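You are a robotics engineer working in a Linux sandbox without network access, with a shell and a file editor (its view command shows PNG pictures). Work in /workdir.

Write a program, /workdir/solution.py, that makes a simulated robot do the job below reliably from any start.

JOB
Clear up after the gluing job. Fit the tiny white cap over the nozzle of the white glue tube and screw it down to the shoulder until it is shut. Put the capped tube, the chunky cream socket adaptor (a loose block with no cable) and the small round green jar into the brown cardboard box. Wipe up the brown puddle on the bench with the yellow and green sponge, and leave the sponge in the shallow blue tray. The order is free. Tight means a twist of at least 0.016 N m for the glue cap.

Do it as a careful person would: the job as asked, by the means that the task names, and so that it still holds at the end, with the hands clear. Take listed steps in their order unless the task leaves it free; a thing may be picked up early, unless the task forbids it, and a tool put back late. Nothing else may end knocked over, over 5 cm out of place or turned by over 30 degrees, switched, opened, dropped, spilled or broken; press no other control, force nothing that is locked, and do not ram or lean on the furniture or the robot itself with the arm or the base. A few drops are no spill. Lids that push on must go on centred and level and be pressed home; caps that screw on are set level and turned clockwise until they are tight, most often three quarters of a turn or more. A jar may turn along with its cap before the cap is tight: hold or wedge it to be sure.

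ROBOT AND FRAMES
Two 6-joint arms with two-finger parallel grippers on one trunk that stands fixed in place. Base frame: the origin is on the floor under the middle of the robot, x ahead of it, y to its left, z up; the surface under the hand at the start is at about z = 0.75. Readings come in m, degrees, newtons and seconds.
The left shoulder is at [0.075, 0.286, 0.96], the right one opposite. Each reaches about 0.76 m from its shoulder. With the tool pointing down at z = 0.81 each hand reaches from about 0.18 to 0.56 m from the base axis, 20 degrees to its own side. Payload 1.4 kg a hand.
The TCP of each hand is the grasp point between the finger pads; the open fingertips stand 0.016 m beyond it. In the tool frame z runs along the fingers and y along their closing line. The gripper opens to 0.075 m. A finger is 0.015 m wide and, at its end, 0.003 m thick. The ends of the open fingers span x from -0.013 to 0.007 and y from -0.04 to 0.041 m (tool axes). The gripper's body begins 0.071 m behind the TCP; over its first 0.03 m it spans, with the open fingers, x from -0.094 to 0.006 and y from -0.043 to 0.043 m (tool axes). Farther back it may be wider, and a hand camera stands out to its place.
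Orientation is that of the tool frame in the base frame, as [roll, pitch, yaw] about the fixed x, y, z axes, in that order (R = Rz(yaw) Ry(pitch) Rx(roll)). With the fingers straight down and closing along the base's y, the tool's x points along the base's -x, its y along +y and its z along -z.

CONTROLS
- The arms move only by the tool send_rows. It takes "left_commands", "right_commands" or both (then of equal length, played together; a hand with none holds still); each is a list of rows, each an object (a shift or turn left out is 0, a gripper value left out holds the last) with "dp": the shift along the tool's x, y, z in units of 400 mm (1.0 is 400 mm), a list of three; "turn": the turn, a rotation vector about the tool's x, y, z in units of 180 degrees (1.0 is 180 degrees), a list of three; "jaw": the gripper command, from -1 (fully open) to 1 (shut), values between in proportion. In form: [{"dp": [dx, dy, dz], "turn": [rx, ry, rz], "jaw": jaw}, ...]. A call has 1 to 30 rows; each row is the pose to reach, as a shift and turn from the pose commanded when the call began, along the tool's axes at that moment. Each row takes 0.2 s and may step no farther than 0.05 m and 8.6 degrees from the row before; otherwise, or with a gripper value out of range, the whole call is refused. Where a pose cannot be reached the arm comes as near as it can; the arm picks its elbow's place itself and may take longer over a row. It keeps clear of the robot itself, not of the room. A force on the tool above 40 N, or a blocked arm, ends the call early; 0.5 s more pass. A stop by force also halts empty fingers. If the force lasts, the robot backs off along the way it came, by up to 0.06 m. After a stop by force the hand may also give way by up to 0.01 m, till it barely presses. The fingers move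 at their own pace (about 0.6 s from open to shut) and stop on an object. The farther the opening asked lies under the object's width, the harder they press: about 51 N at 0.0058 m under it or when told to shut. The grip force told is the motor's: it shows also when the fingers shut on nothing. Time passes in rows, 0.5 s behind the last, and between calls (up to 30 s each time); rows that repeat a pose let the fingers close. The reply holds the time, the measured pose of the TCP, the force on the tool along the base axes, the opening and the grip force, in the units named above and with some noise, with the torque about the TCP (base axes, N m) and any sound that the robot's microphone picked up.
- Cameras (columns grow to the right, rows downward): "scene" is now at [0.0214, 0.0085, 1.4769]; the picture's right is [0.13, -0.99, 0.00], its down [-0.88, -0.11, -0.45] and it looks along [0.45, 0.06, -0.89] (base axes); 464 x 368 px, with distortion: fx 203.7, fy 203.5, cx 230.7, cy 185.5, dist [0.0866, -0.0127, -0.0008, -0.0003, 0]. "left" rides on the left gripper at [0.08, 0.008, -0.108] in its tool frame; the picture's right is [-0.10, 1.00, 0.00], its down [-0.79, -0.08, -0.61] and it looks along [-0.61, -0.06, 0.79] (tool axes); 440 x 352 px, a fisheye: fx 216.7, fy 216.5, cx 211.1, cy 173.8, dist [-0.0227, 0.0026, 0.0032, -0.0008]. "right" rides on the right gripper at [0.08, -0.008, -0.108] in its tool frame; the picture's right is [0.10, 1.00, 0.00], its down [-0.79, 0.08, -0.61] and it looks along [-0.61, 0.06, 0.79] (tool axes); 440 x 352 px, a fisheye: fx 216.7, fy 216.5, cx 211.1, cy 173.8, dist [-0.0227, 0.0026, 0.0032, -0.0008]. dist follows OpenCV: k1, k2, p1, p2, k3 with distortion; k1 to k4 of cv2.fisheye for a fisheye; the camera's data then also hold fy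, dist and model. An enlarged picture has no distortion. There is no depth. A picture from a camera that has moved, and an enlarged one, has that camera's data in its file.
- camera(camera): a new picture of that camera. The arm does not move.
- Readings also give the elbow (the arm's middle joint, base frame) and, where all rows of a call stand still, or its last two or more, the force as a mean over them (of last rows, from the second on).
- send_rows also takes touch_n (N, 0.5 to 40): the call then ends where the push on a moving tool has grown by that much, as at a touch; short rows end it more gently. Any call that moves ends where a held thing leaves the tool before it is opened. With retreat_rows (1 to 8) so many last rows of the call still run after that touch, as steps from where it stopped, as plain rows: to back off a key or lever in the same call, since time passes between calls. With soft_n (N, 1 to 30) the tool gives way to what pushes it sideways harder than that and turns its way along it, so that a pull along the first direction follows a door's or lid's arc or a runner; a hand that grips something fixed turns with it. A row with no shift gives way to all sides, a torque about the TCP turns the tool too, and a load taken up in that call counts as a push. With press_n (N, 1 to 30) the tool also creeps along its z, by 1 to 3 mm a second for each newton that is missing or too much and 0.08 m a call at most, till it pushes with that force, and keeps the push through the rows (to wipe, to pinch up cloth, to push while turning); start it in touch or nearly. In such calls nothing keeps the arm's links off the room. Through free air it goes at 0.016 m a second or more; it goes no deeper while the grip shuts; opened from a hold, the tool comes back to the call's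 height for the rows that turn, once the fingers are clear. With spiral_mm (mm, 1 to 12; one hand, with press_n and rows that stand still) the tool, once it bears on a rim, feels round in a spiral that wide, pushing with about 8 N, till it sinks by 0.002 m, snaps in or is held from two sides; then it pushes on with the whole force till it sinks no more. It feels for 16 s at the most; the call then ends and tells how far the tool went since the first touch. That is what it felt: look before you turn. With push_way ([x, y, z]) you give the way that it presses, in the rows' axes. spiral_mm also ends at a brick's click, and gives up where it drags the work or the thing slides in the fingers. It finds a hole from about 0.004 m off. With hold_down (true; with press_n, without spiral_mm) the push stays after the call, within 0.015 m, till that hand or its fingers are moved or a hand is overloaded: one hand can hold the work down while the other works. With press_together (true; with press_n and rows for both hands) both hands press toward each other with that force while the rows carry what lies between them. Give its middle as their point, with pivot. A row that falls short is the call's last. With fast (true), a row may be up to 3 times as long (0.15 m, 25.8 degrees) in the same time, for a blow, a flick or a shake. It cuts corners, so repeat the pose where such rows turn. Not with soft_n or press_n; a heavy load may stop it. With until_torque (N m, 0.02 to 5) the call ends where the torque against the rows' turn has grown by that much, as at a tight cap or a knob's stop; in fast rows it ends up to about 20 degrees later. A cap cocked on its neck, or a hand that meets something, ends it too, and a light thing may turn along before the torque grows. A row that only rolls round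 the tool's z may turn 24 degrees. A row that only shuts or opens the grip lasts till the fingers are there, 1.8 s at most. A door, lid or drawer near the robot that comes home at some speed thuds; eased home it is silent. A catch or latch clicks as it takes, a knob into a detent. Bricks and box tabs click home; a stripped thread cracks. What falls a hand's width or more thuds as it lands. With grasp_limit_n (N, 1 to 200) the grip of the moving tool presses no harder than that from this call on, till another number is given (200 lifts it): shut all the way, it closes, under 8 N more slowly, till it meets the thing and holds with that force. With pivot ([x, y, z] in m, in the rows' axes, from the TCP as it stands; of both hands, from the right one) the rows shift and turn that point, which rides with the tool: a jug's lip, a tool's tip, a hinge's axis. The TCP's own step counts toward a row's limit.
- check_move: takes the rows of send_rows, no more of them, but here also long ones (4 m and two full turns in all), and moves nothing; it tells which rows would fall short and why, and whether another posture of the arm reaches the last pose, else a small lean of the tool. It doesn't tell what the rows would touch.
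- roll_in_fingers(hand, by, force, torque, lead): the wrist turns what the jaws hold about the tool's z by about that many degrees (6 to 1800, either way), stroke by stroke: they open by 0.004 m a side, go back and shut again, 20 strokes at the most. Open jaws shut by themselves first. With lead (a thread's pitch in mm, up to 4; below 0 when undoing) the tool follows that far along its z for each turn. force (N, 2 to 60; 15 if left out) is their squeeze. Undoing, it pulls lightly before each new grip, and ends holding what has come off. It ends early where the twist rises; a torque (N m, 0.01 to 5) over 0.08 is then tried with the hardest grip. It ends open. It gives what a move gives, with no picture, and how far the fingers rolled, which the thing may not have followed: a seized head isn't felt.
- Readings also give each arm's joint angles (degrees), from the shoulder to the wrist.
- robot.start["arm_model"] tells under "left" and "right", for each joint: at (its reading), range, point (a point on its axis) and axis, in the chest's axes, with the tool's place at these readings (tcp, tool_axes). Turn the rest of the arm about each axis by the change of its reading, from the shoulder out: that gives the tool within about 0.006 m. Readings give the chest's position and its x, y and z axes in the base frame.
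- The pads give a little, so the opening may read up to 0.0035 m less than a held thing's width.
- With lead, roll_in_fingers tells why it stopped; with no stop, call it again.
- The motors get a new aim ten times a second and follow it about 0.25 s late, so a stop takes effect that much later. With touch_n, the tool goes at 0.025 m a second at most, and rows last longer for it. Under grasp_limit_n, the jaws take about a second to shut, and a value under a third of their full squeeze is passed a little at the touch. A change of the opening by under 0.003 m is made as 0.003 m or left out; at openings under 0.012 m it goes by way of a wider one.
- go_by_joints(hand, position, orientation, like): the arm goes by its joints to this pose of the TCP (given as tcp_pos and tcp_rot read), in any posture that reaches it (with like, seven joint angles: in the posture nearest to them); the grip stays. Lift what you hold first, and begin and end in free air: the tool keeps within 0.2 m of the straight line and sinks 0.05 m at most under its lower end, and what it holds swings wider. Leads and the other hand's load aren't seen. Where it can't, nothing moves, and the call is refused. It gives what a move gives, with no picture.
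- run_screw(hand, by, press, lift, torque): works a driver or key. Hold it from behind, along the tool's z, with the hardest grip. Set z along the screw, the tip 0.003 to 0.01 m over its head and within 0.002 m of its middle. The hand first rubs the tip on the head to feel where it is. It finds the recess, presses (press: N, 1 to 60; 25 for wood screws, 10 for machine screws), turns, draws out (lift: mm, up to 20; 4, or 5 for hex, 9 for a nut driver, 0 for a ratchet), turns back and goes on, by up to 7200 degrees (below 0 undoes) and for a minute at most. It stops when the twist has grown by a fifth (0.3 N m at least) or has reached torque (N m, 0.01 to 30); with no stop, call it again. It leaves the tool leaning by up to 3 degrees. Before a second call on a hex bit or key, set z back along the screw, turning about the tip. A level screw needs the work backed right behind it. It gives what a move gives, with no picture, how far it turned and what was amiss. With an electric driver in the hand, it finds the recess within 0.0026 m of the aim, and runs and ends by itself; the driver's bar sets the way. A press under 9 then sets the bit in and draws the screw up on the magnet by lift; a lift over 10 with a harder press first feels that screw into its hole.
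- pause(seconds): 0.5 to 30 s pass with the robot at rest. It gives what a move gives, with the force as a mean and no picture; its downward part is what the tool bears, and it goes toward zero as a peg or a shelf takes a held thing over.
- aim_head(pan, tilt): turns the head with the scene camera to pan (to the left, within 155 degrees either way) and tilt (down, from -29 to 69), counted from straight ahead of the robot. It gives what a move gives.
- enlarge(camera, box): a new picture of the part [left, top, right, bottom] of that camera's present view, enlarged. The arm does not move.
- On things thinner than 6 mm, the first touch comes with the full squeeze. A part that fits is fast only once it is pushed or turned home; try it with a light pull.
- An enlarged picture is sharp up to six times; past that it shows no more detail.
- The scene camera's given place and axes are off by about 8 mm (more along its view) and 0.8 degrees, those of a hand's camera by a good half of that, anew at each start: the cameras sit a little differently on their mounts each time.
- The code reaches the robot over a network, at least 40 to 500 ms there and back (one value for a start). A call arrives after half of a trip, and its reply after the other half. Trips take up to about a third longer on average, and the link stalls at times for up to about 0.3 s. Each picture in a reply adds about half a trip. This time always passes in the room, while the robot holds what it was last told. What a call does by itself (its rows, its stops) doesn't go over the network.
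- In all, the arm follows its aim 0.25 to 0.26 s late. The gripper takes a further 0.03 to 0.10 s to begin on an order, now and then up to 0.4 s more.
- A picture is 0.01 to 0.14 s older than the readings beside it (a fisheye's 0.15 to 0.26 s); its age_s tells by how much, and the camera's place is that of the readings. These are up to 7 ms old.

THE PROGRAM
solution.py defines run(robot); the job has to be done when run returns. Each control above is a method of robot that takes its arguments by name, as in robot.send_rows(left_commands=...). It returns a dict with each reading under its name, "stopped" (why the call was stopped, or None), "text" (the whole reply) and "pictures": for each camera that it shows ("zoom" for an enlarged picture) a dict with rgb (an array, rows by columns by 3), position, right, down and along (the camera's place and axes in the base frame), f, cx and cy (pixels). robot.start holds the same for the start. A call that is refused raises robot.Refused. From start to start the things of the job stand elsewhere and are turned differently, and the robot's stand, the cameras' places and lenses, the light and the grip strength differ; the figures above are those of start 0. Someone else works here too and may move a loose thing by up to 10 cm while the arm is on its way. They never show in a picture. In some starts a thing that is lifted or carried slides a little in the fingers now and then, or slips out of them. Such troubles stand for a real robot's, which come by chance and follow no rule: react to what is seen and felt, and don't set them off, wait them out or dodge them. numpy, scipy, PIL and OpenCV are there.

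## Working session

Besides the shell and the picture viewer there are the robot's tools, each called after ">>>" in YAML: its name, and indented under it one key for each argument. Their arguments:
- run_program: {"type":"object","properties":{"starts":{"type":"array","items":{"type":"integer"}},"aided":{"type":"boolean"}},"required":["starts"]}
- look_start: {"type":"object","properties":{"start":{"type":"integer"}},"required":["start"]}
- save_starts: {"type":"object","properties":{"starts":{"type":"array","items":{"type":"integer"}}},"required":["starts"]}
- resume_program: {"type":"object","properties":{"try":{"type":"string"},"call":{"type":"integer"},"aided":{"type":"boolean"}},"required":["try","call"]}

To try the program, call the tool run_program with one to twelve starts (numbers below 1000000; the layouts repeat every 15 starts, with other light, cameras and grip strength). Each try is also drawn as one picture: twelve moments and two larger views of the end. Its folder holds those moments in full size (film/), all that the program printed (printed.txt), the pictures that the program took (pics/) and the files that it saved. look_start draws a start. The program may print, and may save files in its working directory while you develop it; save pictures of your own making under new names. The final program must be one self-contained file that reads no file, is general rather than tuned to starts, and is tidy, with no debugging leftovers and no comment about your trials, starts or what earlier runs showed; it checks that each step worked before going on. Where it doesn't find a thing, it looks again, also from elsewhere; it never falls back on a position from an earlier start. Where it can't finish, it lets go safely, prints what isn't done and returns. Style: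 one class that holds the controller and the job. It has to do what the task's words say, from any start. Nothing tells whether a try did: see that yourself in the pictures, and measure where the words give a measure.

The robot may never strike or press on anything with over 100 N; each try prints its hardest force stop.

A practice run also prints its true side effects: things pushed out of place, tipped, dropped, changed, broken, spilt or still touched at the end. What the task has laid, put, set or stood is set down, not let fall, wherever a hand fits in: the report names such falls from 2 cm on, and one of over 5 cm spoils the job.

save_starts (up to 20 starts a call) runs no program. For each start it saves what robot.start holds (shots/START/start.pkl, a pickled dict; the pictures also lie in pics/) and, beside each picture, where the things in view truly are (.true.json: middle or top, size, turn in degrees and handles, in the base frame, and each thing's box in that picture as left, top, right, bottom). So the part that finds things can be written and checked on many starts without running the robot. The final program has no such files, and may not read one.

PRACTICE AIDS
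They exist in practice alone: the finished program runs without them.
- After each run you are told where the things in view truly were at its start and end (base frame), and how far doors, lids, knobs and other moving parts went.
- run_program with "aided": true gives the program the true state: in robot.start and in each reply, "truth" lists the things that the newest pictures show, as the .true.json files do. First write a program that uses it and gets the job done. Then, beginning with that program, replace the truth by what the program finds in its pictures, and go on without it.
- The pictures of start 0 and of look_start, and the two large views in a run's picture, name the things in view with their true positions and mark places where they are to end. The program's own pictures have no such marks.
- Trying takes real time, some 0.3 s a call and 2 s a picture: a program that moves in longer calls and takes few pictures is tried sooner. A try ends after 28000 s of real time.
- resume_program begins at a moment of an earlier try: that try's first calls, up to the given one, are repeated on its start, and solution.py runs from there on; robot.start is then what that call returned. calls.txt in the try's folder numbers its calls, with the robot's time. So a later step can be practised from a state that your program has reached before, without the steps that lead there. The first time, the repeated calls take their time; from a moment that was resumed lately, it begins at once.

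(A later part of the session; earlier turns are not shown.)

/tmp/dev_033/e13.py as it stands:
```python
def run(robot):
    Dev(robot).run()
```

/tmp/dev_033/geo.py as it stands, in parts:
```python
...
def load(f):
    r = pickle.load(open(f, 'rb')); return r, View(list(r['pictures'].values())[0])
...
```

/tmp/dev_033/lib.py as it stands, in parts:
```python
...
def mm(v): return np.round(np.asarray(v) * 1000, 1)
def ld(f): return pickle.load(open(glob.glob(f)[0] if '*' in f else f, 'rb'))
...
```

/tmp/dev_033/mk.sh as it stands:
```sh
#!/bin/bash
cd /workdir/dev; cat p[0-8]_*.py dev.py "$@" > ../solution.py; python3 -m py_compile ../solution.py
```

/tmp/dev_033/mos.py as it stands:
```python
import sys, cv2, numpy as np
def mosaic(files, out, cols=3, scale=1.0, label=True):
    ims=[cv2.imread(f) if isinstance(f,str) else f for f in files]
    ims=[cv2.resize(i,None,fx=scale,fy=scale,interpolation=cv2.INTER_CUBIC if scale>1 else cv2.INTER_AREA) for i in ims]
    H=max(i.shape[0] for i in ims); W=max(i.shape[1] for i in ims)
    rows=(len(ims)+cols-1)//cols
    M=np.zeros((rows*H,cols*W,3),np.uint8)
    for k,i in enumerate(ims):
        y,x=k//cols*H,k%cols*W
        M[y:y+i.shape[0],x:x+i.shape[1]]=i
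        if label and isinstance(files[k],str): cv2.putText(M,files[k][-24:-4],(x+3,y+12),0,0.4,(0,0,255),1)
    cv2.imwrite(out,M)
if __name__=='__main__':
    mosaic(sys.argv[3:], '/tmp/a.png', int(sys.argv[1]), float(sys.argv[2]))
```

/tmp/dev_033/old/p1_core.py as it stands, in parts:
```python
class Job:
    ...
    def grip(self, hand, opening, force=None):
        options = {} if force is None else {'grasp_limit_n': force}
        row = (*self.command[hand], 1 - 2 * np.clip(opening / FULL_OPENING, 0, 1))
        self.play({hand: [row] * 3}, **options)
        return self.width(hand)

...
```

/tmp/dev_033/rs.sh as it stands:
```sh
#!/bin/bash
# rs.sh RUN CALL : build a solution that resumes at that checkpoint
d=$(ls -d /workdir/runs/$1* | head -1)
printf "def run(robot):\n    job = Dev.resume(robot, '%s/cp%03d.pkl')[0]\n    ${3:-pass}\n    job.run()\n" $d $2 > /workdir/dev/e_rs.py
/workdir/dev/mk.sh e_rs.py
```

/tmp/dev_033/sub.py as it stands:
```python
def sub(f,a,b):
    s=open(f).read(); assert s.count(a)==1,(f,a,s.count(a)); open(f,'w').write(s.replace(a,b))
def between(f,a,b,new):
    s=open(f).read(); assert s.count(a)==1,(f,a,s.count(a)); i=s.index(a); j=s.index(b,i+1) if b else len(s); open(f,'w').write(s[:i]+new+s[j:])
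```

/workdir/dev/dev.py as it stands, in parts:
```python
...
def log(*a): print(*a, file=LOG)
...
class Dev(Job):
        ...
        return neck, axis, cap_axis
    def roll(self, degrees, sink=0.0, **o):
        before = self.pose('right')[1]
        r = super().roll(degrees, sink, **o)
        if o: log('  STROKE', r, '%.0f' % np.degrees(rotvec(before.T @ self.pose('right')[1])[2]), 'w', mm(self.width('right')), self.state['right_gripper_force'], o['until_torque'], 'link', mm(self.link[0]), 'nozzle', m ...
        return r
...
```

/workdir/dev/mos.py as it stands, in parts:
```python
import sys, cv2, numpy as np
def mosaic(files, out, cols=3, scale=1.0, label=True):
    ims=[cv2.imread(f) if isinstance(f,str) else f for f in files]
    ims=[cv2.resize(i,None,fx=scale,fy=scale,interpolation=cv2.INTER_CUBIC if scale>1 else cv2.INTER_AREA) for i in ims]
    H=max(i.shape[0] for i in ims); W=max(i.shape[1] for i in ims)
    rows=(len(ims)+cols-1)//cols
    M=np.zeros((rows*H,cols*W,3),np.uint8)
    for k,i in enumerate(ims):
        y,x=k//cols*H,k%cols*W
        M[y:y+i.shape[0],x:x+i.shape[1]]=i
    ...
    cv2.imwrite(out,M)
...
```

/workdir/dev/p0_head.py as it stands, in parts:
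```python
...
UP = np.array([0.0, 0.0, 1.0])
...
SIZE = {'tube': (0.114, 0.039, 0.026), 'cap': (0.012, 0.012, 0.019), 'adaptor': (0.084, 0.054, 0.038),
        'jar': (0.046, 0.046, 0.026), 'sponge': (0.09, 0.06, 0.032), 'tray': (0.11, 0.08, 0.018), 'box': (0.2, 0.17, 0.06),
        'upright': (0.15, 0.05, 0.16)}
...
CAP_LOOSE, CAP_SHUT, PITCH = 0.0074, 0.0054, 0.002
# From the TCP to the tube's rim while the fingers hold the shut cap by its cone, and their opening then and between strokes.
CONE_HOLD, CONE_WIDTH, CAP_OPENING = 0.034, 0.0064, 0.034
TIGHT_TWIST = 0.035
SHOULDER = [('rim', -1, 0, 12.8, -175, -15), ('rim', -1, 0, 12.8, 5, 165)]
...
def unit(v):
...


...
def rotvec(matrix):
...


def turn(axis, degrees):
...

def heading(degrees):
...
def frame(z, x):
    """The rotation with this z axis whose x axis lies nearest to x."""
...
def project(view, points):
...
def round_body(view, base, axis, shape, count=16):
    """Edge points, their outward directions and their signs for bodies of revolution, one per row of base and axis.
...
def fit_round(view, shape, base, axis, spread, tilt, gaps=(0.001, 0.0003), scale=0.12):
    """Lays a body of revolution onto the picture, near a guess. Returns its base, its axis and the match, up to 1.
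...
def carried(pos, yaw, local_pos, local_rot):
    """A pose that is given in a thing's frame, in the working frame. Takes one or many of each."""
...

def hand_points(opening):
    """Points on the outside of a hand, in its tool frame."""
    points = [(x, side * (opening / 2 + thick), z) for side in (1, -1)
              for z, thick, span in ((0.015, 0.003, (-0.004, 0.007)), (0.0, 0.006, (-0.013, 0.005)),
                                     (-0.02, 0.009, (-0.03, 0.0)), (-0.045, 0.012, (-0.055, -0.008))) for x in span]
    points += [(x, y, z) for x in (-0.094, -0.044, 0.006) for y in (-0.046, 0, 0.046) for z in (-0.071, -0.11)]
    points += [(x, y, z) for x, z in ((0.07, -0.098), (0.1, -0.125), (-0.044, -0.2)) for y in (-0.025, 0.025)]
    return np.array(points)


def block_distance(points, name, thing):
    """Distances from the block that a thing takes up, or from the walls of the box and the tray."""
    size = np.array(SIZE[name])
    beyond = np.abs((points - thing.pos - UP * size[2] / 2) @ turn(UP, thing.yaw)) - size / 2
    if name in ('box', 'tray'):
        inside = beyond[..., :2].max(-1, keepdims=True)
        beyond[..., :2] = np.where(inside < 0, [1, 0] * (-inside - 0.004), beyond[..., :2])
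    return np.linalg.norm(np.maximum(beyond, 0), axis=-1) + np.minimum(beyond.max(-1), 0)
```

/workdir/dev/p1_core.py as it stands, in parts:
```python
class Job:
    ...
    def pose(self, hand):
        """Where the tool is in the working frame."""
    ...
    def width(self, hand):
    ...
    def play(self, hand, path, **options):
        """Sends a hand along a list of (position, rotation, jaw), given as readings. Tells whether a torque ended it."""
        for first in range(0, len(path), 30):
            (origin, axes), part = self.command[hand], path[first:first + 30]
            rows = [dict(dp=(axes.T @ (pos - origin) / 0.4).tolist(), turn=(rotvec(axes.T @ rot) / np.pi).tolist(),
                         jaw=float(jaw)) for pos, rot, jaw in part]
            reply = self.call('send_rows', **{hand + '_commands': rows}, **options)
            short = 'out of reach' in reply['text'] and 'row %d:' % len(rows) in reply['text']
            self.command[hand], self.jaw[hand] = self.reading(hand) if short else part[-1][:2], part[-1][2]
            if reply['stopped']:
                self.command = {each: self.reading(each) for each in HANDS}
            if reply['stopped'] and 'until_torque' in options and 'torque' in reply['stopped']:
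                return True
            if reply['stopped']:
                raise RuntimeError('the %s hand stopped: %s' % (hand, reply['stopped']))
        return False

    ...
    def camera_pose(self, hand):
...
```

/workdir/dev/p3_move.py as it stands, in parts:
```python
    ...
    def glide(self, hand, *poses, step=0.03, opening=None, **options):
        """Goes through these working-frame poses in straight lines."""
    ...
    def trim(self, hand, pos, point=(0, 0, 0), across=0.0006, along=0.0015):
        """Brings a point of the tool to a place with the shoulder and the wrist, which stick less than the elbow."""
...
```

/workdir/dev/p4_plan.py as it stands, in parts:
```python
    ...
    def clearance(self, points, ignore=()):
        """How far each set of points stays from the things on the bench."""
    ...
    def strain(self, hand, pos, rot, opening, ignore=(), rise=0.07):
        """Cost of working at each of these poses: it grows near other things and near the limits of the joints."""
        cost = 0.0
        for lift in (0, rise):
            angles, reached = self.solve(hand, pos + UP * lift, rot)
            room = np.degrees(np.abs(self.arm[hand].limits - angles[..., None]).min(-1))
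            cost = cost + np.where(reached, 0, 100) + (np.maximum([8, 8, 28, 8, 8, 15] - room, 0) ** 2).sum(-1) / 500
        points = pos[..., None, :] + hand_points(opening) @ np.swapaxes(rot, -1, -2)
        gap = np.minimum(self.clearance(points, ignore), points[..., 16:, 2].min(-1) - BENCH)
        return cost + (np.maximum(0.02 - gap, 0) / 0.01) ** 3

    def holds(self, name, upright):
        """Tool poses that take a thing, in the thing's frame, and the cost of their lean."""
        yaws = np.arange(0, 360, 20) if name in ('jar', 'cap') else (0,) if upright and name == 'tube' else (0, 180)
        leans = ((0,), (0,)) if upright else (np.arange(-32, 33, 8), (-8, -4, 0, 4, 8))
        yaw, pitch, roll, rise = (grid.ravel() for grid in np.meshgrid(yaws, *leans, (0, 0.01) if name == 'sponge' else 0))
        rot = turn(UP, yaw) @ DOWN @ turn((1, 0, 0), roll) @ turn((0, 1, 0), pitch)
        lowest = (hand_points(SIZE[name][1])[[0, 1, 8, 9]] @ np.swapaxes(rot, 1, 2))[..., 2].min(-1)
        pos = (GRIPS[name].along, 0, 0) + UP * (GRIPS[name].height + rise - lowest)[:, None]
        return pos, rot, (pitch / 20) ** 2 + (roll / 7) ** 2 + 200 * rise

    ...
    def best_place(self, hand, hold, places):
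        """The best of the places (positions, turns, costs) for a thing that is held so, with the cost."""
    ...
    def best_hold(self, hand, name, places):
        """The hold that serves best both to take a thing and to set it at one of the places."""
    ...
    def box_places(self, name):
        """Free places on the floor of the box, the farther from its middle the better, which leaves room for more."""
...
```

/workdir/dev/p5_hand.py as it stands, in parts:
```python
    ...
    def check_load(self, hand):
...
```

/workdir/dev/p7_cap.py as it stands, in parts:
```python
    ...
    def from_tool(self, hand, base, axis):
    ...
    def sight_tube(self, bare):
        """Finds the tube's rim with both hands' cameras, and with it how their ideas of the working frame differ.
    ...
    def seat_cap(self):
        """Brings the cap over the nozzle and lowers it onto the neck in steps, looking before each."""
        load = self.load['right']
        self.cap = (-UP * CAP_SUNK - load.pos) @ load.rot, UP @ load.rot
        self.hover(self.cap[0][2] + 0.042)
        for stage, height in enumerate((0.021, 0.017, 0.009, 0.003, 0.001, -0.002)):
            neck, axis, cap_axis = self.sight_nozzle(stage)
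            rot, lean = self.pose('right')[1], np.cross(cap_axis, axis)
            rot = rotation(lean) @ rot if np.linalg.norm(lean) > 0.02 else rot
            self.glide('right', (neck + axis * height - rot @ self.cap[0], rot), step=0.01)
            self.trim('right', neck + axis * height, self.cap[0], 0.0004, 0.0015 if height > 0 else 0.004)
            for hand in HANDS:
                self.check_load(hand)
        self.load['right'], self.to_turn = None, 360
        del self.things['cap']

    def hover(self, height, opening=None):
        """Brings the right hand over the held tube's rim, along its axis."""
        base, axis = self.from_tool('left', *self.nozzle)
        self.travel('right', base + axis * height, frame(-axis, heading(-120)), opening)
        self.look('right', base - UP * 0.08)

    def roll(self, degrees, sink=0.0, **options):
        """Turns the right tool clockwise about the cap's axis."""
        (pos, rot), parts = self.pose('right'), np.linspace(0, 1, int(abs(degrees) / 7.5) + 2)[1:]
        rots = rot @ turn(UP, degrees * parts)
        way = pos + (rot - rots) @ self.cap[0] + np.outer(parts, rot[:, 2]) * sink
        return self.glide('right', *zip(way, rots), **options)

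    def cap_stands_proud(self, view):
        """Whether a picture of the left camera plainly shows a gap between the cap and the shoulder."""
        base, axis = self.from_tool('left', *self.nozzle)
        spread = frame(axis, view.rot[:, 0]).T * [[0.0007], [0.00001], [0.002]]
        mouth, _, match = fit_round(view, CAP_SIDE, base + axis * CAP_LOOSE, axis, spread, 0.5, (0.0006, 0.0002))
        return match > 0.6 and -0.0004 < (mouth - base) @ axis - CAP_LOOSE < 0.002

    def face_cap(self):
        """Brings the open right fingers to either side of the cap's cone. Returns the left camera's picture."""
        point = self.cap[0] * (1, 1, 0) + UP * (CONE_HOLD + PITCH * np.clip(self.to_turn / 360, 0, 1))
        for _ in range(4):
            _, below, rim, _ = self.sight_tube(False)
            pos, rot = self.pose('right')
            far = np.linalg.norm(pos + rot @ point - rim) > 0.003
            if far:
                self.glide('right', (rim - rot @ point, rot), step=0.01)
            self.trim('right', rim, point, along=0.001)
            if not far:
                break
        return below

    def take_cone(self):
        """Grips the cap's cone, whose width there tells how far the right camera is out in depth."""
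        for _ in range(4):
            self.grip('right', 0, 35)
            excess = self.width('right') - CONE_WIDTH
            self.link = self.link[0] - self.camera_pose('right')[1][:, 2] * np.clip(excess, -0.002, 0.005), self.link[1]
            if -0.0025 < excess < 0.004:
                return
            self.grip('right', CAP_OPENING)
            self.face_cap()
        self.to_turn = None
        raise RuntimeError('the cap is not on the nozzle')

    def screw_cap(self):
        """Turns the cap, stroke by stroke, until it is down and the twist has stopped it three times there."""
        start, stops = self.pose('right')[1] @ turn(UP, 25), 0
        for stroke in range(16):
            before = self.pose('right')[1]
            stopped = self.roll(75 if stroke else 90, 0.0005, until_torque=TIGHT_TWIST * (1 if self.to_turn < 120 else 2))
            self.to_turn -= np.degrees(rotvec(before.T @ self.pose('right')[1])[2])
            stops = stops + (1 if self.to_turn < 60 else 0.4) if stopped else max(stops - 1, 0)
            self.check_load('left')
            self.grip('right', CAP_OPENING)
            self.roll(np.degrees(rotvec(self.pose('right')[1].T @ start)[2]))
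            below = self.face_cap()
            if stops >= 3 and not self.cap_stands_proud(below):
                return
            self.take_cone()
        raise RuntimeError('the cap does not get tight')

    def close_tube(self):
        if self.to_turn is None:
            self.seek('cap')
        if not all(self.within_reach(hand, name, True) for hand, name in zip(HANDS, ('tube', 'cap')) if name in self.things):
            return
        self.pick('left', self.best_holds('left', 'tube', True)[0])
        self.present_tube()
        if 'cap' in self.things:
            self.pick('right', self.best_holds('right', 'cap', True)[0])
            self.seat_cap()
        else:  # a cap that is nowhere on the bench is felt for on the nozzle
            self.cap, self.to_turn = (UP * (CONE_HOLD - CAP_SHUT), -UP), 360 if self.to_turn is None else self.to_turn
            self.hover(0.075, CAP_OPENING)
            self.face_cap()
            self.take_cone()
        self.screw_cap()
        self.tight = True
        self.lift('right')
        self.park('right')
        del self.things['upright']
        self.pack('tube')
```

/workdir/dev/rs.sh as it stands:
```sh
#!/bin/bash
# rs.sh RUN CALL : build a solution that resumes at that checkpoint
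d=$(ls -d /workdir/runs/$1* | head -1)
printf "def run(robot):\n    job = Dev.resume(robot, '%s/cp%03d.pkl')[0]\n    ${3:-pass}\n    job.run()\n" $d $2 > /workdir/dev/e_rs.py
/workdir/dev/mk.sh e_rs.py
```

View /tmp/a.png

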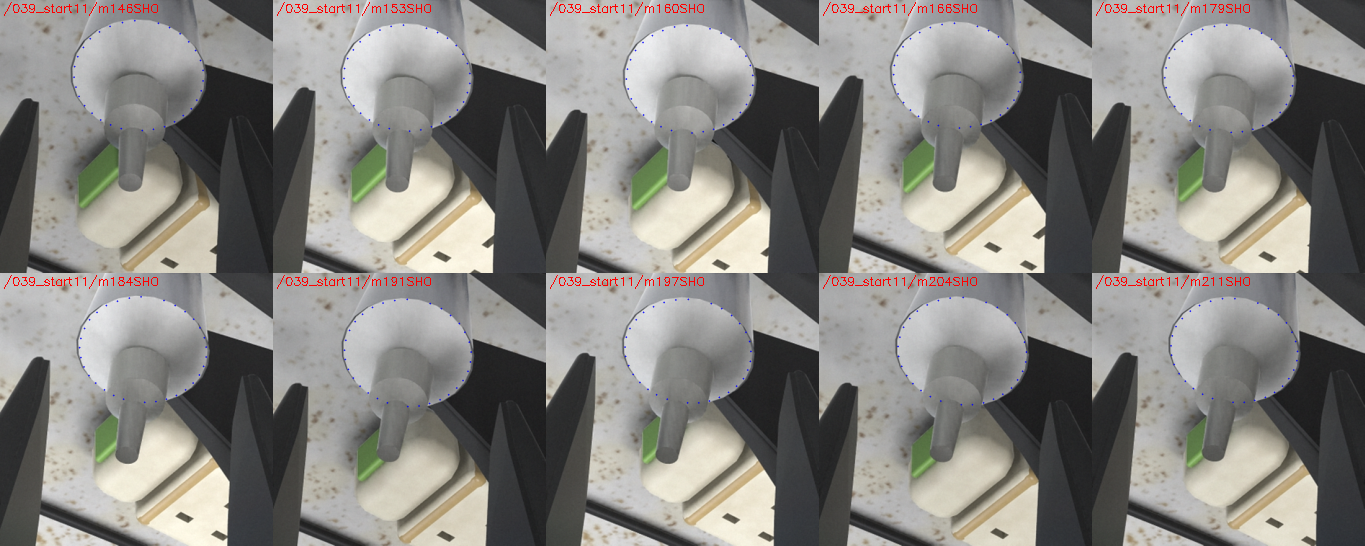

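```bash
cd /workdir/dev; cat lib.py | head -30; cat > t11.py <<'E'
import sys, glob, pickle
from lib import *
from mos import mosaic
CAPPED = SHOULDER + [('wall', 0, 8, 5.65, 14, 5.65), ('wall', 0, 20, 2.4, 29, 2.05)]
ims = []
for f in sorted(glob.glob('/workdir/runs/%s*/f*_SHOULDER.pkl' % sys.argv[1]))[int(sys.argv[2]):][:12]:
    d = pickle.load(open(f, 'rb')); view = d['view']; shape, base, axis, across, depth, tilt, gaps = d['args']
    spread = (frame(base - view.pos, view.rot[:, 0]) * (across, across, depth)).T
    b, a, q = fit_round(view, CAPPED, base, axis, spread, (5, 0), gaps)
    print(f[-17:], 'q %.2f -> %.2f' % (d['out'][2], q), 'tilt', np.degrees((a - axis) @ view.rot).round(1), mm(b - d['out'][0]))
    im = view.rgb.copy(); p, o, sg = round_body(view, b[None], a[None], CAPPED)
    for u in project(view, p[0]): cv2.circle(im, tuple(np.int32(np.round(u))), 2, (255, 0, 0), -1)
    ims.append(im[..., ::-1].copy())
mosaic(ims, '/tmp/a.png', 6, 0.5)
E
python3 t11.py 039 0
```

```text
import glob, pickle, sys, os
src = ''.join(open(f).read() for f in sorted(glob.glob('/workdir/dev/p[0-8]_*.py')))
exec(compile(src, 'lib_src', 'exec'), globals())
np.set_printoptions(suppress=True, precision=4, linewidth=200)
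from mos import mosaic
def mm(v): return np.round(np.asarray(v) * 1000, 1)
def ld(f): return pickle.load(open(glob.glob(f)[0] if '*' in f else f, 'rb'))
def offline(start=0):
    return Job(SimpleNamespace(start=ld('/workdir/shots/%d/start.pkl' % start)))
def show(ims, cols=3, scale=1.0): mosaic([np.ascontiguousarray(i[..., ::-1]) if i.ndim == 3 else cv2.cvtColor(i, cv2.COLOR_GRAY2BGR) for i in ims], '/tmp/a.png', cols, scale)
def draw(view, shape, base, axis, k=2, im=None):
    im = cv2.resize(view.rgb, None, fx=k, fy=k, interpolation=cv2.INTER_CUBIC) if im is None else im
    p, o, s = round_body(view, np.array([base]), np.array([axis]), shape)
    for u, sg in zip(project(view, p[0]), s): cv2.circle(im, tuple(np.int32(np.round((u + 0.5) * k - 0.5))), 1, {1: (255, 0, 0), -1: (0, 0, 255), 0: (0, 200, 0)}[sg], -1)
    return im
f146_SHOULDER.pkl q 0.89 -> 0.75 tilt [-0.8 -0.   0. ] [ 0.1 -0.  -0. ]
f153_SHOULDER.pkl q 0.79 -> 0.85 tilt [-1.2 -0.   0. ] [ 0.   0.  -0.1]
f160_SHOULDER.pkl q 0.83 -> 0.80 tilt [-1.3 -0.   0. ] [ 0.1 -0.  -0.1]
f166_SHOULDER.pkl q 0.76 -> 0.88 tilt [-1.5 -0.   0. ] [ 0.  -0.  -0.1]
f179_SHOULDER.pkl q 0.82 -> 0.85 tilt [-1.9 -0.1  0.1] [ 0.1 -0.1 -0.1]
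f184_SHOULDER.pkl q 0.80 -> 0.89 tilt [-2.1 -0.1  0.1] [ 0.  -0.  -0.1]
f191_SHOULDER.pkl q 0.86 -> 0.86 tilt [-3.4 -0.2  0.2] [ 0.1  0.  -0. ]
f197_SHOULDER.pkl q 0.72 -> 0.89 tilt [-2.4 -0.1  0.1] [-0.  -0.  -0.2]
f204_SHOULDER.pkl q 0.90 -> 0.88 tilt [-2.9 -0.2  0.2] [ 0.  -0.1 -0.1]
f211_SHOULDER.pkl q 0.80 -> 0.89 tilt [-1.9 -0.1  0.1] [-0.1 -0.  -0.1]
```

```bash
cd /workdir/dev; python3 - <<'E'
from sub import sub, between
between('p0_head.py', "# From the TCP to the tube's rim while the fingers hold the shut cap", "TIGHT_TWIST", """# The tube's rim in the right tool's frame while its fingers hold the shut cap by the collar, and their opening before that.
COLLAR_HOLD, CAP_OPENING = np.array([0.001, 0.0, 0.0245]), 0.034
""")
sub('p1_core.py', """            if reply['stopped'] and 'until_torque' in options and 'torque' in reply['stopped']:
                return True
""", """            if reply['stopped'] and 'until_torque' in options:
                return 'torque' in reply['stopped']
""")
sub('p7_cap.py', "frame(-axis, heading(-120)), opening)", "frame(-axis, heading(-140)), opening)")
between('p7_cap.py', "    def roll(self", "    def cap_stands_proud", '''    def roll(self, degrees, twist):
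        """Turns the right tool clockwise about the cap's axis. Tells whether this twist stopped it."""
        (pos, rot), parts = self.pose('right'), np.linspace(0, 1, int(degrees / 7.5) + 2)[1:]
        rots = rot @ turn(UP, degrees * parts)
        way = pos + (rot - rots) @ self.cap[0] + np.outer(parts, rot[:, 2]) * PITCH * degrees / 360
        stopped = self.glide('right', *zip(way, rots), until_torque=twist)
        self.to_turn -= np.degrees(rotvec(rot.T @ self.pose('right')[1])[2])
        self.check_load('left')
        return stopped

''')
between('p7_cap.py', "    def face_cap(self", "    def close_tube", '''    def face_cap(self):
        """Brings the open right fingers to either side of the cap's collar. Returns the left camera's picture."""
        self.grip('right', CAP_OPENING)
        self.cap = COLLAR_HOLD + UP * PITCH * np.clip(self.to_turn / 360, 0, 1), -UP
        for _ in range(4):
            rim, axis = np.add(self.from_tool('left', *self.nozzle), self.link)
            rot = frame(-axis, heading(-160))  # turned any less, the back of the hand meets the other hand
            self.glide('right', (rim - rot @ self.cap[0], rot), step=0.01)
            _, below, rim, _ = self.sight_tube(False)
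            if np.linalg.norm(self.from_tool('right', *self.cap)[0] - rim) < 0.007:
                break
        self.trim('right', rim, self.cap[0], 0.001, 0.001)
        return below

    def take_collar(self):
        """Grips the cap's collar. Too small or too great a width tells that the right camera is out in depth."""
        for _ in range(4):
            self.grip('right', 0, 20)
            if 0.0088 < self.width('right') < 0.0135:
                return
            error = self.camera_pose('right')[1][:, 2] * (0.003 if self.width('right') < 0.011 else -0.003)
            self.link = self.link[0] + error, self.link[1]
            self.face_cap()
        self.to_turn = None
        raise RuntimeError('the cap is not on the nozzle')

    def screw_cap(self):
        """Turns the cap, stroke by stroke, until it is down and the twist has stopped it three times there."""
        stops = 0
        for _ in range(16):
            below = self.face_cap()
            if stops >= 3 and not self.cap_stands_proud(below):
                return
            self.take_collar()
            stopped = self.roll(70, TIGHT_TWIST * (1 if self.to_turn < 120 else 2))
            stops = stops + (1 if self.to_turn < 60 else 0.4) if stopped else max(stops - 1, 0)
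        raise RuntimeError('the cap does not get tight')

''')
sub('p7_cap.py', """        self.load['right'], self.to_turn = None, 360
        del self.things['cap']
""", """        self.load['right'], self.to_turn = None, 360
        del self.things['cap']
        self.roll(90, 2 * TIGHT_TWIST)
""")
sub('p7_cap.py', """            self.cap, self.to_turn = (UP * (CONE_HOLD - CAP_SHUT), -UP), 360 if self.to_turn is None else self.to_turn
            self.hover(0.075, CAP_OPENING)
            self.face_cap()
            self.take_cone()
""", """            self.to_turn = 360 if self.to_turn is None else self.to_turn
            self.hover(0.06, CAP_OPENING)
            self.sight_tube(False)
""")
sub('dev.py', """    def roll(self, degrees, sink=0.0, **o):
        before = self.pose('right')[1]
        r = super().roll(degrees, sink, **o)
        if o: log(""", """    def roll(self, degrees, twist):
        before = self.pose('right')[1]
        r = super().roll(degrees, twist)
        log(""")
sub('dev.py', "o['until_torque'], 'link'", "twist, 'link'")
# the box's walls as solid
between('p0_head.py', "def hand_points", "def block_distance", '''def hand_points(opening):
    """Points on the outside of a hand, in its tool frame: first the fingertips' four, last the body's 24."""
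    points = [(x, side * (opening / 2 + 0.005 - 0.14 * z), z) for z in np.linspace(0.015, -0.06, 7) for side in (1, -1)
              for x in (min(0.6 * z, 1.14 * z) - 0.013, 0.005 + min(0.13 * z, 0.27 * z))]
    points += [(x, y, z) for x in (-0.094, -0.044, 0.006) for y in (-0.046, 0, 0.046) for z in (-0.071, -0.11)]
    points += [(x, y, z) for x, z in ((0.07, -0.098), (0.1, -0.125), (-0.044, -0.2)) for y in (-0.025, 0.025)]
    return np.array(points)


''')
s = open('p0_head.py').read(); i = s.index('def block_distance')
open('p0_head.py', 'w').write(s[:i] + '''def block_distance(points, name, thing):
    """Distances from the block that a thing takes up. The box and the tray are hollow to a set of points that begins in them."""
    size = np.array(SIZE[name])
    beyond = np.abs((points - thing.pos - UP * size[2] / 2) @ turn(UP, thing.yaw)) - size / 2
    if name in ('box', 'tray'):
        outside = beyond[..., :2].max(-1, keepdims=True)
        beyond[..., :2] = np.where(outside[..., :1, :] < 0, [-1, 0] * outside - (0.004, 1), beyond[..., :2])
    return np.linalg.norm(np.maximum(beyond, 0), axis=-1) + np.minimum(beyond.max(-1), 0)
''')
sub('p4_plan.py', "points[..., 16:, 2]", "points[..., -24:, 2]")
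sub('p4_plan.py', "[[0, 1, 8, 9]]", "[:4]")
E
cat sub.py; python3 -c "
from lib import *
print(mm(hand_points(0.05)[:28]).T)"; cat t10.py
```

```text
def sub(f,a,b):
    s=open(f).read(); assert s.count(a)==1,(f,a,s.count(a)); open(f,'w').write(s.replace(a,b))
def between(f,a,b,new):
    s=open(f).read(); assert s.count(a)==1,(f,a,s.count(a)); i=s.index(a); j=s.index(b,i+1) if b else len(s); open(f,'w').write(s[:i]+new+s[j:])
[[ -4.    7.   -4.    7.  -11.5   5.3 -11.5   5.3 -24.4   2.3 -24.4   2.3 -38.6  -1.1 -38.6  -1.1 -52.9  -4.4 -52.9  -4.4 -67.1  -7.8 -67.1  -7.8 -81.4 -11.2 -81.4 -11.2]
 [ 27.9  27.9 -27.9 -27.9  29.6  29.6 -29.6 -29.6  31.4  31.4 -31.4 -31.4  33.2  33.2 -33.2 -33.2  34.9  34.9 -34.9 -34.9  36.6  36.6 -36.6 -36.6  38.4  38.4 -38.4 -38.4]
 [ 15.   15.   15.   15.    2.5   2.5   2.5   2.5 -10.  -10.  -10.  -10.  -22.5 -22.5 -22.5 -22.5 -35.  -35.  -35.  -35.  -47.5 -47.5 -47.5 -47.5 -60.  -60.  -60.  -60. ]]
from lib import *
import time
def restore(path):
    j=Job.__new__(Job); j.__dict__.update(ld(path)[0]); return j
for s in (6,10,8):
    f=sorted(glob.glob('/workdir/runs/034_start%d/cp*.pkl'%s))[-1 if s!=8 else -3]; j=restore(f)
    print(f[14:],{n:(mm(t.pos[:2]),round(t.yaw)) for n,t in j.things.items() if n in('jar','box','tube','adaptor')})
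    pos,yaw,cost=j.box_places('jar'); print(len(pos),cost.min(), mm(pos[cost.argmin()]))
    t0=time.time()
    for h in j.best_holds('left','jar'):
        p=j.best_place('left',h,(pos,yaw,cost-cost.min())); print('  %.1f'%h.cost,h.rot[:,2].round(2),'place %.1f'%p.cost,mm(p.pos),round(p.yaw))
    print(time.time()-t0)
```

```bash
cd /workdir/dev; cat > t10.py <<'E'
from lib import *
import time
def restore(path):
    j=Job.__new__(Job); j.__dict__.update(ld(path)[0]); return j
if __name__ == '__main__':
  for f in sys.argv[1:]:
    j=restore('/workdir/runs/' + f)
    print(f,{n:(mm(t.pos[:2]),round(t.yaw)) for n,t in j.things.items() if n in('jar','box','tube','adaptor')})
    pos,yaw,cost=j.box_places('jar'); print(len(pos),cost.min(), mm(pos[cost.argmin()]))
    t0=time.time(); h=j.best_hold('left','jar',(pos,yaw,cost)); p=j.best_place('left',h,(pos,yaw,cost))
    P,R=carried(p.pos,p.yaw,h.pos,h.rot)
    print('  %.1f'%h.cost,h.rot[:,2].round(2),'place %.1f'%p.cost,mm(p.pos),round(p.yaw),'gap',mm(j.clearance((P+hand_points(0.056)@R.T)[None],('jar',))),'%.1fs'%(time.time()-t0))
E
python3 t10.py 035_start12/cp307.pkl 035_start11/cp455.pkl 035_start10/cp491.pkl; ./rs.sh 035_start11 140 'job.roll(90, 0.07); job.screw_cap(); return'
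```

```text
035_start12/cp307.pkl {'jar': (array([472.1,   8.7]), 7), 'box': (array([344. , 181.9]), 69), 'tube': (array([320.4, 143.3]), 337), 'adaptor': (array([334.2, 224. ]), 159)}
84 0.21814906807555334 [411.1 224.  753. ]
  7.4 [ 0.15  0.04 -0.99] place 7.0 [392.1 173.4 753. ] 249 gap [2.2] 0.5s
035_start11/cp455.pkl {'jar': (array([465.2,  79.9]), -13), 'box': (array([377.2, 249. ]), 59), 'tube': (array([342.9, 216.5]), 327), 'adaptor': (array([375.1, 292.2]), 329)}
90 0.21814906807558487 [450.7 278.5 753. ]
  3.2 [ 0.02  0.14 -0.99] place 3.0 [423.  232.1 753. ] 389 gap [8.1] 0.5s
035_start10/cp491.pkl {'jar': (array([509.1,  55.8]), 26), 'box': (array([460.8, 355.2]), 94), 'adaptor': (array([487.3, 321. ]), 274), 'tube': (array([449.6, 399.5]), 364)}
252 -0.7646485555106772 [424.8 298.5 753. ]
  0.2 [ 0.15  0.04 -0.99] place -0.3 [416.1 306.9 753. ] 334 gap [16.7] 1.0s
```

>>> resume_program:
  try: "035_start11"
  call: 160
  aided: true

```text
start 11: the program ran to its end; ended at 345 s after 70 calls; force stops 0; side effects: glue is still touched; picture: runs/040_start11/film.png
truly, at the start (base frame, m): screen glue tube middle [0.45, -0.059, 0.796], turned 89.0 degrees; box for repaired phones middle [0.386, 0.237, 0.78], turned -121.0 degrees; cream socket adaptor middle [0.45, -0.064, 0.769], turned 90.0 degrees; flux jar middle [0.47, 0.07, 0.762], turned 90.0 degrees; sponge middle [0.289, -0.311, 0.766]; parts tray top [0.429, -0.399, 0.751], turned 58.0 degrees; green flux lid middle [0.47, 0.07, 0.771], turned 90.0 degrees; parts tray middle [0.429, -0.399, 0.759], turned 60.0 degrees; hot air heat knob middle [0.519, -0.402, 0.808], turned to -0.0 degrees (shut -120.0, open 120.0); yellow screwdriver middle [0.563, -0.178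, 0.756], turned 87.0 degrees; hot air switch middle [0.524, -0.445, 0.807], turned to 12.0 degrees (shut 12.0, open -12.0); red screwdriver middle [0.586, -0.188, 0.756], turned 98.0 degrees; hot air station middle [0.595, -0.416, 0.817], turned -90.0 degrees; hot air station flex middle [0.563, -0.032, 0.757]; hot air station plug middle [0.56, 0.2, 0.783], turned 90.0 degrees; hot air handpiece middle [0.634, -0.338, 0.795], turned -180.0 degrees
truly, at the end (base frame, m): screen glue tube middle [0.339, -0.181, 0.841], turned 120.0 degrees; box for repaired phones middle [0.386, 0.237, 0.78], turned -121.0 degrees; cream socket adaptor middle [0.45, -0.064, 0.769], turned 90.0 degrees; sponge middle [0.427, -0.398, 0.768]; parts tray top [0.428, -0.399, 0.751], turned 58.0 degrees; glue cap middle [0.341, -0.188, 0.902], turned 86.0 degrees; yellow screwdriver middle [0.563, -0.178, 0.756], turned 87.0 degrees; parts tray middle [0.428, -0.399, 0.759], turned 60.0 degrees; red screwdriver middle [0.586, -0.188, 0.756], turned 98.0 degrees; hot air station flex middle [0.563, -0.032, 0.757]; green flux lid middle [0.47, 0.07, 0.771], turned 90.0 degrees; hot air heat knob middle [0.519, -0.402, 0.808], turned to -0.0 degrees (shut -120.0, open 120.0); hot air switch middle [0.524, -0.445, 0.807], turned to 12.0 degrees (shut 12.0, open -12.0); hot air station middle [0.595, -0.416, 0.817], turned -90.0 degrees; board brush middle [0.675, -0.17, 0.758], turned 94.0 degrees; hot air handpiece middle [0.634, -0.338, 0.795], turned -180.0 degrees
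truly, parts that move: hot air heat knob turns from -120 (shut) to 120 (open) degrees: -0 at the start, -0 to -0 on the way, -0 at the end; hot air switch turns from 12 (shut) to -12 (open) degrees: 12 at the start, 12 to 12 on the way, 12 at the end
```

```bash
cd /workdir/dev; python3 sm.py 040; sed 's/  */ /g' ../runs/040_start11/log.txt | cut -c1-170 | grep  "STROKE\|grasp_limit\|SHOULDER" | tail -48; python3 mos.py 5 0.62 $(ls ../runs/040_start11/m*SHO.png | head -5) $(ls ../runs/040_start11/m*TUB.png | tail -5)
```

```text
040_start11 ('210', '345') w7.6:89/6.5 w10.0:70/6.1 w10.0:70/6.1 w10.0:70/6.0 w9.8:70 w10.0:11* w10.0:10* w9.8:6* | low {'SHOULDER': 0.51} | 
 STROKE False 89 w 7.6 31.0 0.07 link [-1.9 2.6 2.9] nozzle [-29.8 -0.1 3.8] cap 345,-188,908 y7 t8 tube 343,-180,846 y120 t7
 |SHOULDER q0.73 1.3 0d
#148 254s send r 3 at [ 342.3 -178.1 912.3] F [-0.5, -0.5, 0.2] L [ 338.3 -170. 855.6] [0.7, 0.0, 0.4] w 0.01 26.9 {'grasp_limit_n': 20}
 STROKE False 70 w 10.0 26.8 0.07 link [-2.7 3.6 3. ] nozzle [-29.6 -0.5 4. ] cap 343,-189,908 y-63 t7 tube 341,-181,846 y120 t7
 |SHOULDER q0.68 1.1 0d
#155 267s send r 3 at [ 341.8 -178.6 911.6] F [0.0, -0.7, 0.7] L [ 338.3 -170.2 855.7] [-0.3, -0.1, -0.2] w 0.01 24.8 {'grasp_limit_n': 20}
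 STROKE False 70 w 10.0 24.4 0.07 link [-3.6 3.3 2.5] nozzle [-29.3 -0.3 4.2] cap 342,-189,908 y-131 t7 tube 341,-182,846 y120 t7
 |SHOULDER q0.65 0.4 0d
#167 285s send r 3 at [ 340.3 -177.8 910.5] F [1.2, 0.1, -1.0] L [ 337.7 -170.1 854.2] [-1.5, 1.7, -0.4] w 0.01 24.6 {'grasp_limit_n': 20}
 STROKE False 70 w 10.0 24.9 0.07 link [-3.7 2.9 2.4] nozzle [-29.3 -0.3 4.3] cap 342,-189,907 y160 t6 tube 340,-182,845 y120 t6
 |SHOULDER q0.63 0.9 0d
#174 298s send r 3 at [ 340.5 -178. 910.4] F [-1.8, -1.7, 0.2] L [ 336.8 -170.9 855.1] [-0.9, 0.7, -1.8] w 0.0098 25.7 {'grasp_limit_n': 20}
 STROKE False 70 w 9.8 25.7 0.035 link [-4.5 3.3 2.2] nozzle [-29.4 -0.1 4.2] cap 342,-189,907 y91 t6 tube 340,-182,845 y120 t6
 |SHOULDER q0.58 0.5 0d
#182 312s send r 3 at [ 341.4 -178.7 911.1] F [1.7, -0.3, 0.1] L [ 337.7 -170.9 855.4] [-0.8, 0.3, -0.5] w 0.01 20.0 {'grasp_limit_n': 20}
 STROKE True 11 w 10.0 19.9 0.035 link [-4.2 3.6 2.5] nozzle [-29.3 -0.1 4.3] cap 342,-189,906 y85 t6 tube 340,-182,845 y120 t6
 |SHOULDER q0.67 0.7 0d
#190 322s send r 3 at [ 339.9 -178.8 911.6] F [-0.9, -0.4, 0.0] L [ 336.1 -170.2 853. ] [-0.1, -1.0, -1.1] w 0.0088 26.4 {'grasp_limit_n': 20}
 |SHOULDER q0.52 1.3 0d
#196 330s send r 3 at [ 340.9 -176.9 904.1] F [-1.8, -0.8, 1.1] L [ 335.8 -170.3 852.7] [0.1, -0.7, -1.1] w 0.01 18.8 {'grasp_limit_n': 20}
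 STROKE True 10 w 10.0 18.8 0.035 link [-2.5 3.6 0.1] nozzle [-29.2 -0.1 4.4] cap 343,-188,903 y86 t7 tube 340,-180,842 y120 t7
 |SHOULDER q0.51 1.3 0d
#203 339s send r 3 at [ 339.3 -178.2 906.8] F [3.2, 1.3, 0.3] L [ 335.1 -170.6 852.6] [0.8, -1.4, -2.8] w 0.0098 25.8 {'grasp_limit_n': 20}
 STROKE True 6 w 9.8 25.2 0.035 link [-2. 4.7 0.7] nozzle [-29.4 -0. 4.3] cap 341,-189,903 y86 t7 tube 339,-181,842 y120 t7
 |SHOULDER q0.59 0.4 0d
```

View /tmp/a.png

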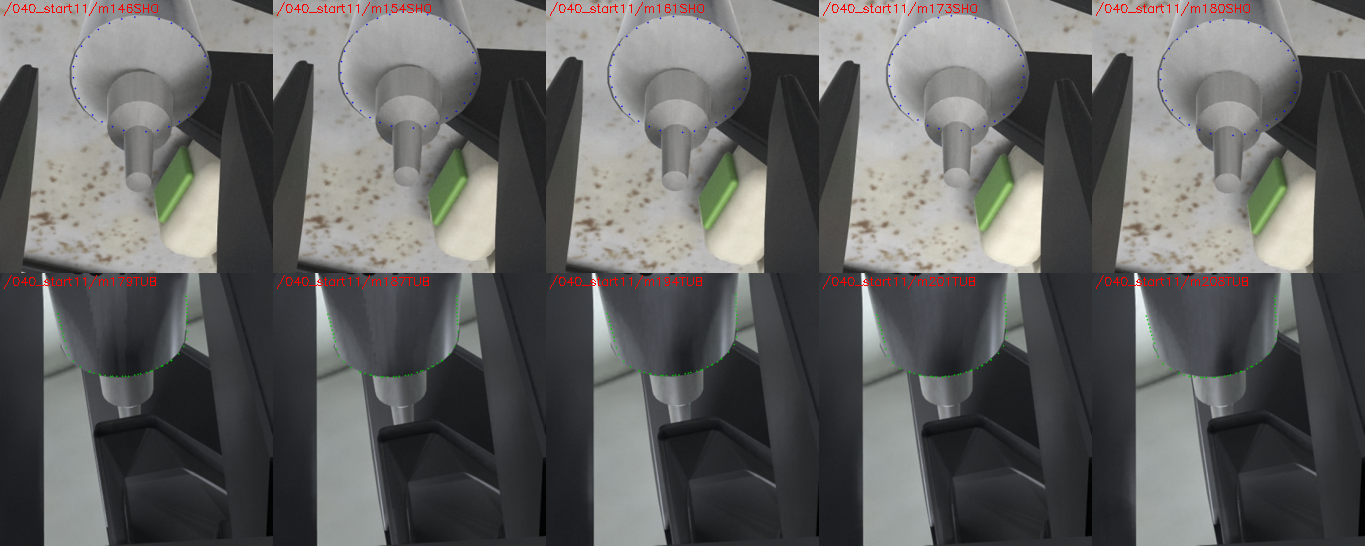

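```bash
cd /workdir/dev; sed 's/  */ /g' ../runs/040_start11/log.txt | cut -c1-170 | grep -v TEXT | sed -n '/^#176/,/^#197/p'; cat t9.py | head -20
```

```text
#176 303s send r 3 at [ 342.2 -179. 910.2] F [2.1, 0.4, -0.7] L [ 337.5 -171. 855.6] [-0.8, 0.4, 0.3] w 0.0338 0.0 
#177 306s send r 10 at [ 339.2 -178.9 908.2] F [1.7, -0.2, -0.3] L [ 337.5 -171. 855.5] [-1.0, 1.2, 1.1] w 0.0338 0.0 
 |TUBE_BEL q0.85 0.2 0d
 |SHOULDER q0.58 0.5 0d
#181 309s send r 1 at [ 340.7 -178.6 909.6] F [1.5, 0.2, -1.3] L [ 337.6 -170.9 855.4] [-1.2, 1.2, 0.1] w 0.0338 0.1 
 |H None q0.55
#182 312s send r 3 at [ 341.4 -178.7 911.1] F [1.7, -0.3, 0.1] L [ 337.7 -170.9 855.4] [-0.8, 0.3, -0.5] w 0.01 20.0 {'grasp_limit_n': 20}
#183 313s send r 10 at [ 341.4 -179. 910.7] F [-4.2, -0.1, -0.5] L [ 336.2 -171.3 855.4] [0.4, 0.3, 0.8] w 0.01 19.9 stopped in row 3 (right hand): the torque grew by the
 STROKE True 11 w 10.0 19.9 0.035 link [-4.2 3.6 2.5] nozzle [-29.3 -0.1 4.3] cap 342,-189,906 y85 t6 tube 340,-182,845 y120 t6
#184 314s send r 3 at [ 341.6 -178.9 910.7] F [-1.8, 0.0, -1.8] L [ 336.2 -171.3 855.4] [0.4, 0.3, -0.2] w 0.0338 0.0 
#185 316s send r 2 at [ 340.4 -179.5 910.1] F [-2.9, -1.2, -1.7] L [ 336.2 -171.2 855.3] [-0.4, 0.3, 0.2] w 0.0338 0.1 
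 |TUBE_BEL q0.84 0.5 0d
 |SHOULDER q0.67 0.7 0d
#189 318s send r 1 at [ 340.1 -179.3 911.2] F [-3.8, -0.6, -1.1] L [ 336.1 -171.2 855.2] [0.0, -0.2, -0.6] w 0.0338 0.1 
 |H None q0.49
#190 322s send r 3 at [ 339.9 -178.8 911.6] F [-0.9, -0.4, 0.0] L [ 336.1 -170.2 853. ] [-0.1, -1.0, -1.1] w 0.0088 26.4 {'grasp_limit_n': 20}
#191 323s send r 3 at [ 339.9 -178.8 911.6] F [-0.2, -0.6, 0.2] L [ 336.2 -170.1 852.9] [-0.3, 1.0, -0.6] w 0.0338 0.0 
#192 325s send r 1 at [ 341.8 -176.7 905.6] F [-1.3, -0.9, 1.8] L [ 337. -169.5 852.8] [-2.9, 2.5, 0.8] w 0.0338 0.1 
 |TUBE_BEL q0.82 0.6 0d
 |SHOULDER q0.52 1.3 0d
 |H None q0.44
#196 330s send r 3 at [ 340.9 -176.9 904.1] F [-1.8, -0.8, 1.1] L [ 335.8 -170.3 852.7] [0.1, -0.7, -1.1] w 0.01 18.8 {'grasp_limit_n': 20}
#197 331s send r 10 at [ 342.7 -177.4 904.5] F [0.4, 0.7, 0.3] L [ 335.6 -170.5 852.8] [0.3, -0.4, -0.9] w 0.01 18.8 stopped in row 3 (right hand): the torque grew by the
from lib import *
for d in sorted(glob.glob('/workdir/runs/03[34]_start*')):
    out=[]
    fs=sorted(glob.glob(d+'/f*_SHOULDER.pkl'))
    for f in fs[:26]:
        k=ld(f); v=k['view']; shape,base,axis,across,depth,tilt,gaps=k['args']; b0=k['out'][0]
        if depth>0.005: out.append('|'); continue
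        spread=(frame(base-v.pos,v.rot[:,0])*(0.002,0.002,0.005)).T
        b,a,q=fit_round(v,shape,b0,axis,spread,0,(0.001,0.0003))
        out.append('%.1f%s'%((b-b0)@unit(b0-v.pos)*1000,'' if q>0.7 else '(%.1f)'%q))
    if out: print(d[14:],' '.join(out))
```

```bash
cd /workdir/dev; cat > t9.py <<'E'
from lib import *
for pat in sys.argv[1:]:
  for d in sorted(glob.glob('/workdir/runs/%s*' % pat)):
    for f in sorted(glob.glob(d+'/f*_SHOULDER.pkl')):
        k=ld(f); v=k['view']; shape,base,axis,across,depth,tilt,gaps=k['args']; b0=k['out'][0]
        spread=(frame(base-v.pos,v.rot[:,0])*(0.002,0.002,0.005)).T
        b,a,q=fit_round(v,shape,b0,axis,spread,0,(0.001,0.0003))
        C = [('wall', 0, 8, 5.65, 14, 5.65), ('wall', 0, 20, 2.4, 29, 2.05), ('rim', 0, 29.2, 2.0, -180, 158)]
        b2,a2,q2=fit_round(v,shape+C,b0,axis,spread,(3,0),(0.001,0.0003))
        print(f[-17:-13],'dist %.1f'%(np.linalg.norm(b0-v.pos)*1000),'q %.2f'%k['out'][2],'refit %.1f q%.2f'%((b-b0)@unit(b0-v.pos)*1000,q),'capped %.1f q%.2f'%((b2-b0)@unit(b0-v.pos)*1000,q2), v.lens[0,0])
E
python3 t9.py 039 040
```

```text
f146 dist 155.4 q 0.89 refit -2.0 q0.94 capped -3.0 q0.70 1249.5
f153 dist 159.2 q 0.79 refit -2.8 q0.90 capped -2.5 q0.77 1251.7
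f160 dist 158.4 q 0.83 refit -2.2 q0.93 capped -5.4 q0.77 1245.2
f166 dist 158.0 q 0.76 refit -2.1 q0.85 capped -5.1 q0.80 1253.9
f179 dist 156.5 q 0.82 refit -2.1 q0.93 capped -4.3 q0.81 1247.4
f184 dist 158.3 q 0.80 refit -1.4 q0.85 capped -1.8 q0.79 1251.7
f191 dist 158.2 q 0.86 refit -1.2 q0.91 capped -3.8 q0.80 1245.2
f197 dist 158.4 q 0.72 refit -1.2 q0.77 capped -3.3 q0.83 1251.7
f204 dist 156.1 q 0.90 refit -0.6 q0.91 capped -2.3 q0.84 1245.2
f211 dist 158.1 q 0.80 refit -0.5 q0.81 capped -1.6 q0.84 1253.9
f146 dist 148.8 q 0.73 refit -1.4 q0.83 capped -4.0 q0.70 1258.2
f154 dist 148.8 q 0.68 refit -0.7 q0.73 capped -3.9 q0.70 1258.2
f161 dist 148.1 q 0.65 refit -0.7 q0.69 capped -4.3 q0.72 1258.2
f173 dist 148.8 q 0.63 refit -0.4 q0.65 capped -3.0 q0.73 1258.2
f180 dist 147.1 q 0.58 refit -1.7 q0.62 capped -3.3 q0.74 1258.2
f188 dist 147.4 q 0.67 refit -0.3 q0.65 capped -0.1 q0.67 1256.0
f195 dist 148.7 q 0.52 refit -2.1 q0.61 capped -0.1 q0.55 1258.2
f202 dist 148.7 q 0.51 refit -2.8 q0.63 capped -3.2 q0.73 1256.0
f209 dist 146.5 q 0.59 refit 2.1 q0.56 capped -1.0 q0.67 1253.9
```

```bash
cd /workdir/dev; python3 - <<'E'
from sub import sub, between
sub('p0_head.py', "np.array([0.001, 0.0, 0.0245])", "np.array([0.001, 0.0, 0.0205])")
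between('p7_cap.py', "            self.grip('right', 0, 20)", "            self.face_cap()\n        self.to_turn = None", """            self.grip('right', 0, 20)
            width = self.width('right')
            deeper = 0.003 if width < 0.0094 else -0.004 if width > 0.0135 else 0
            self.link = self.link[0] + self.camera_pose('right')[1][:, 2] * deeper, self.link[1]
            if 0.008 < width < 0.0135:
                return
""")
E
./mk.sh e13.py
```

```text
(no output)
```

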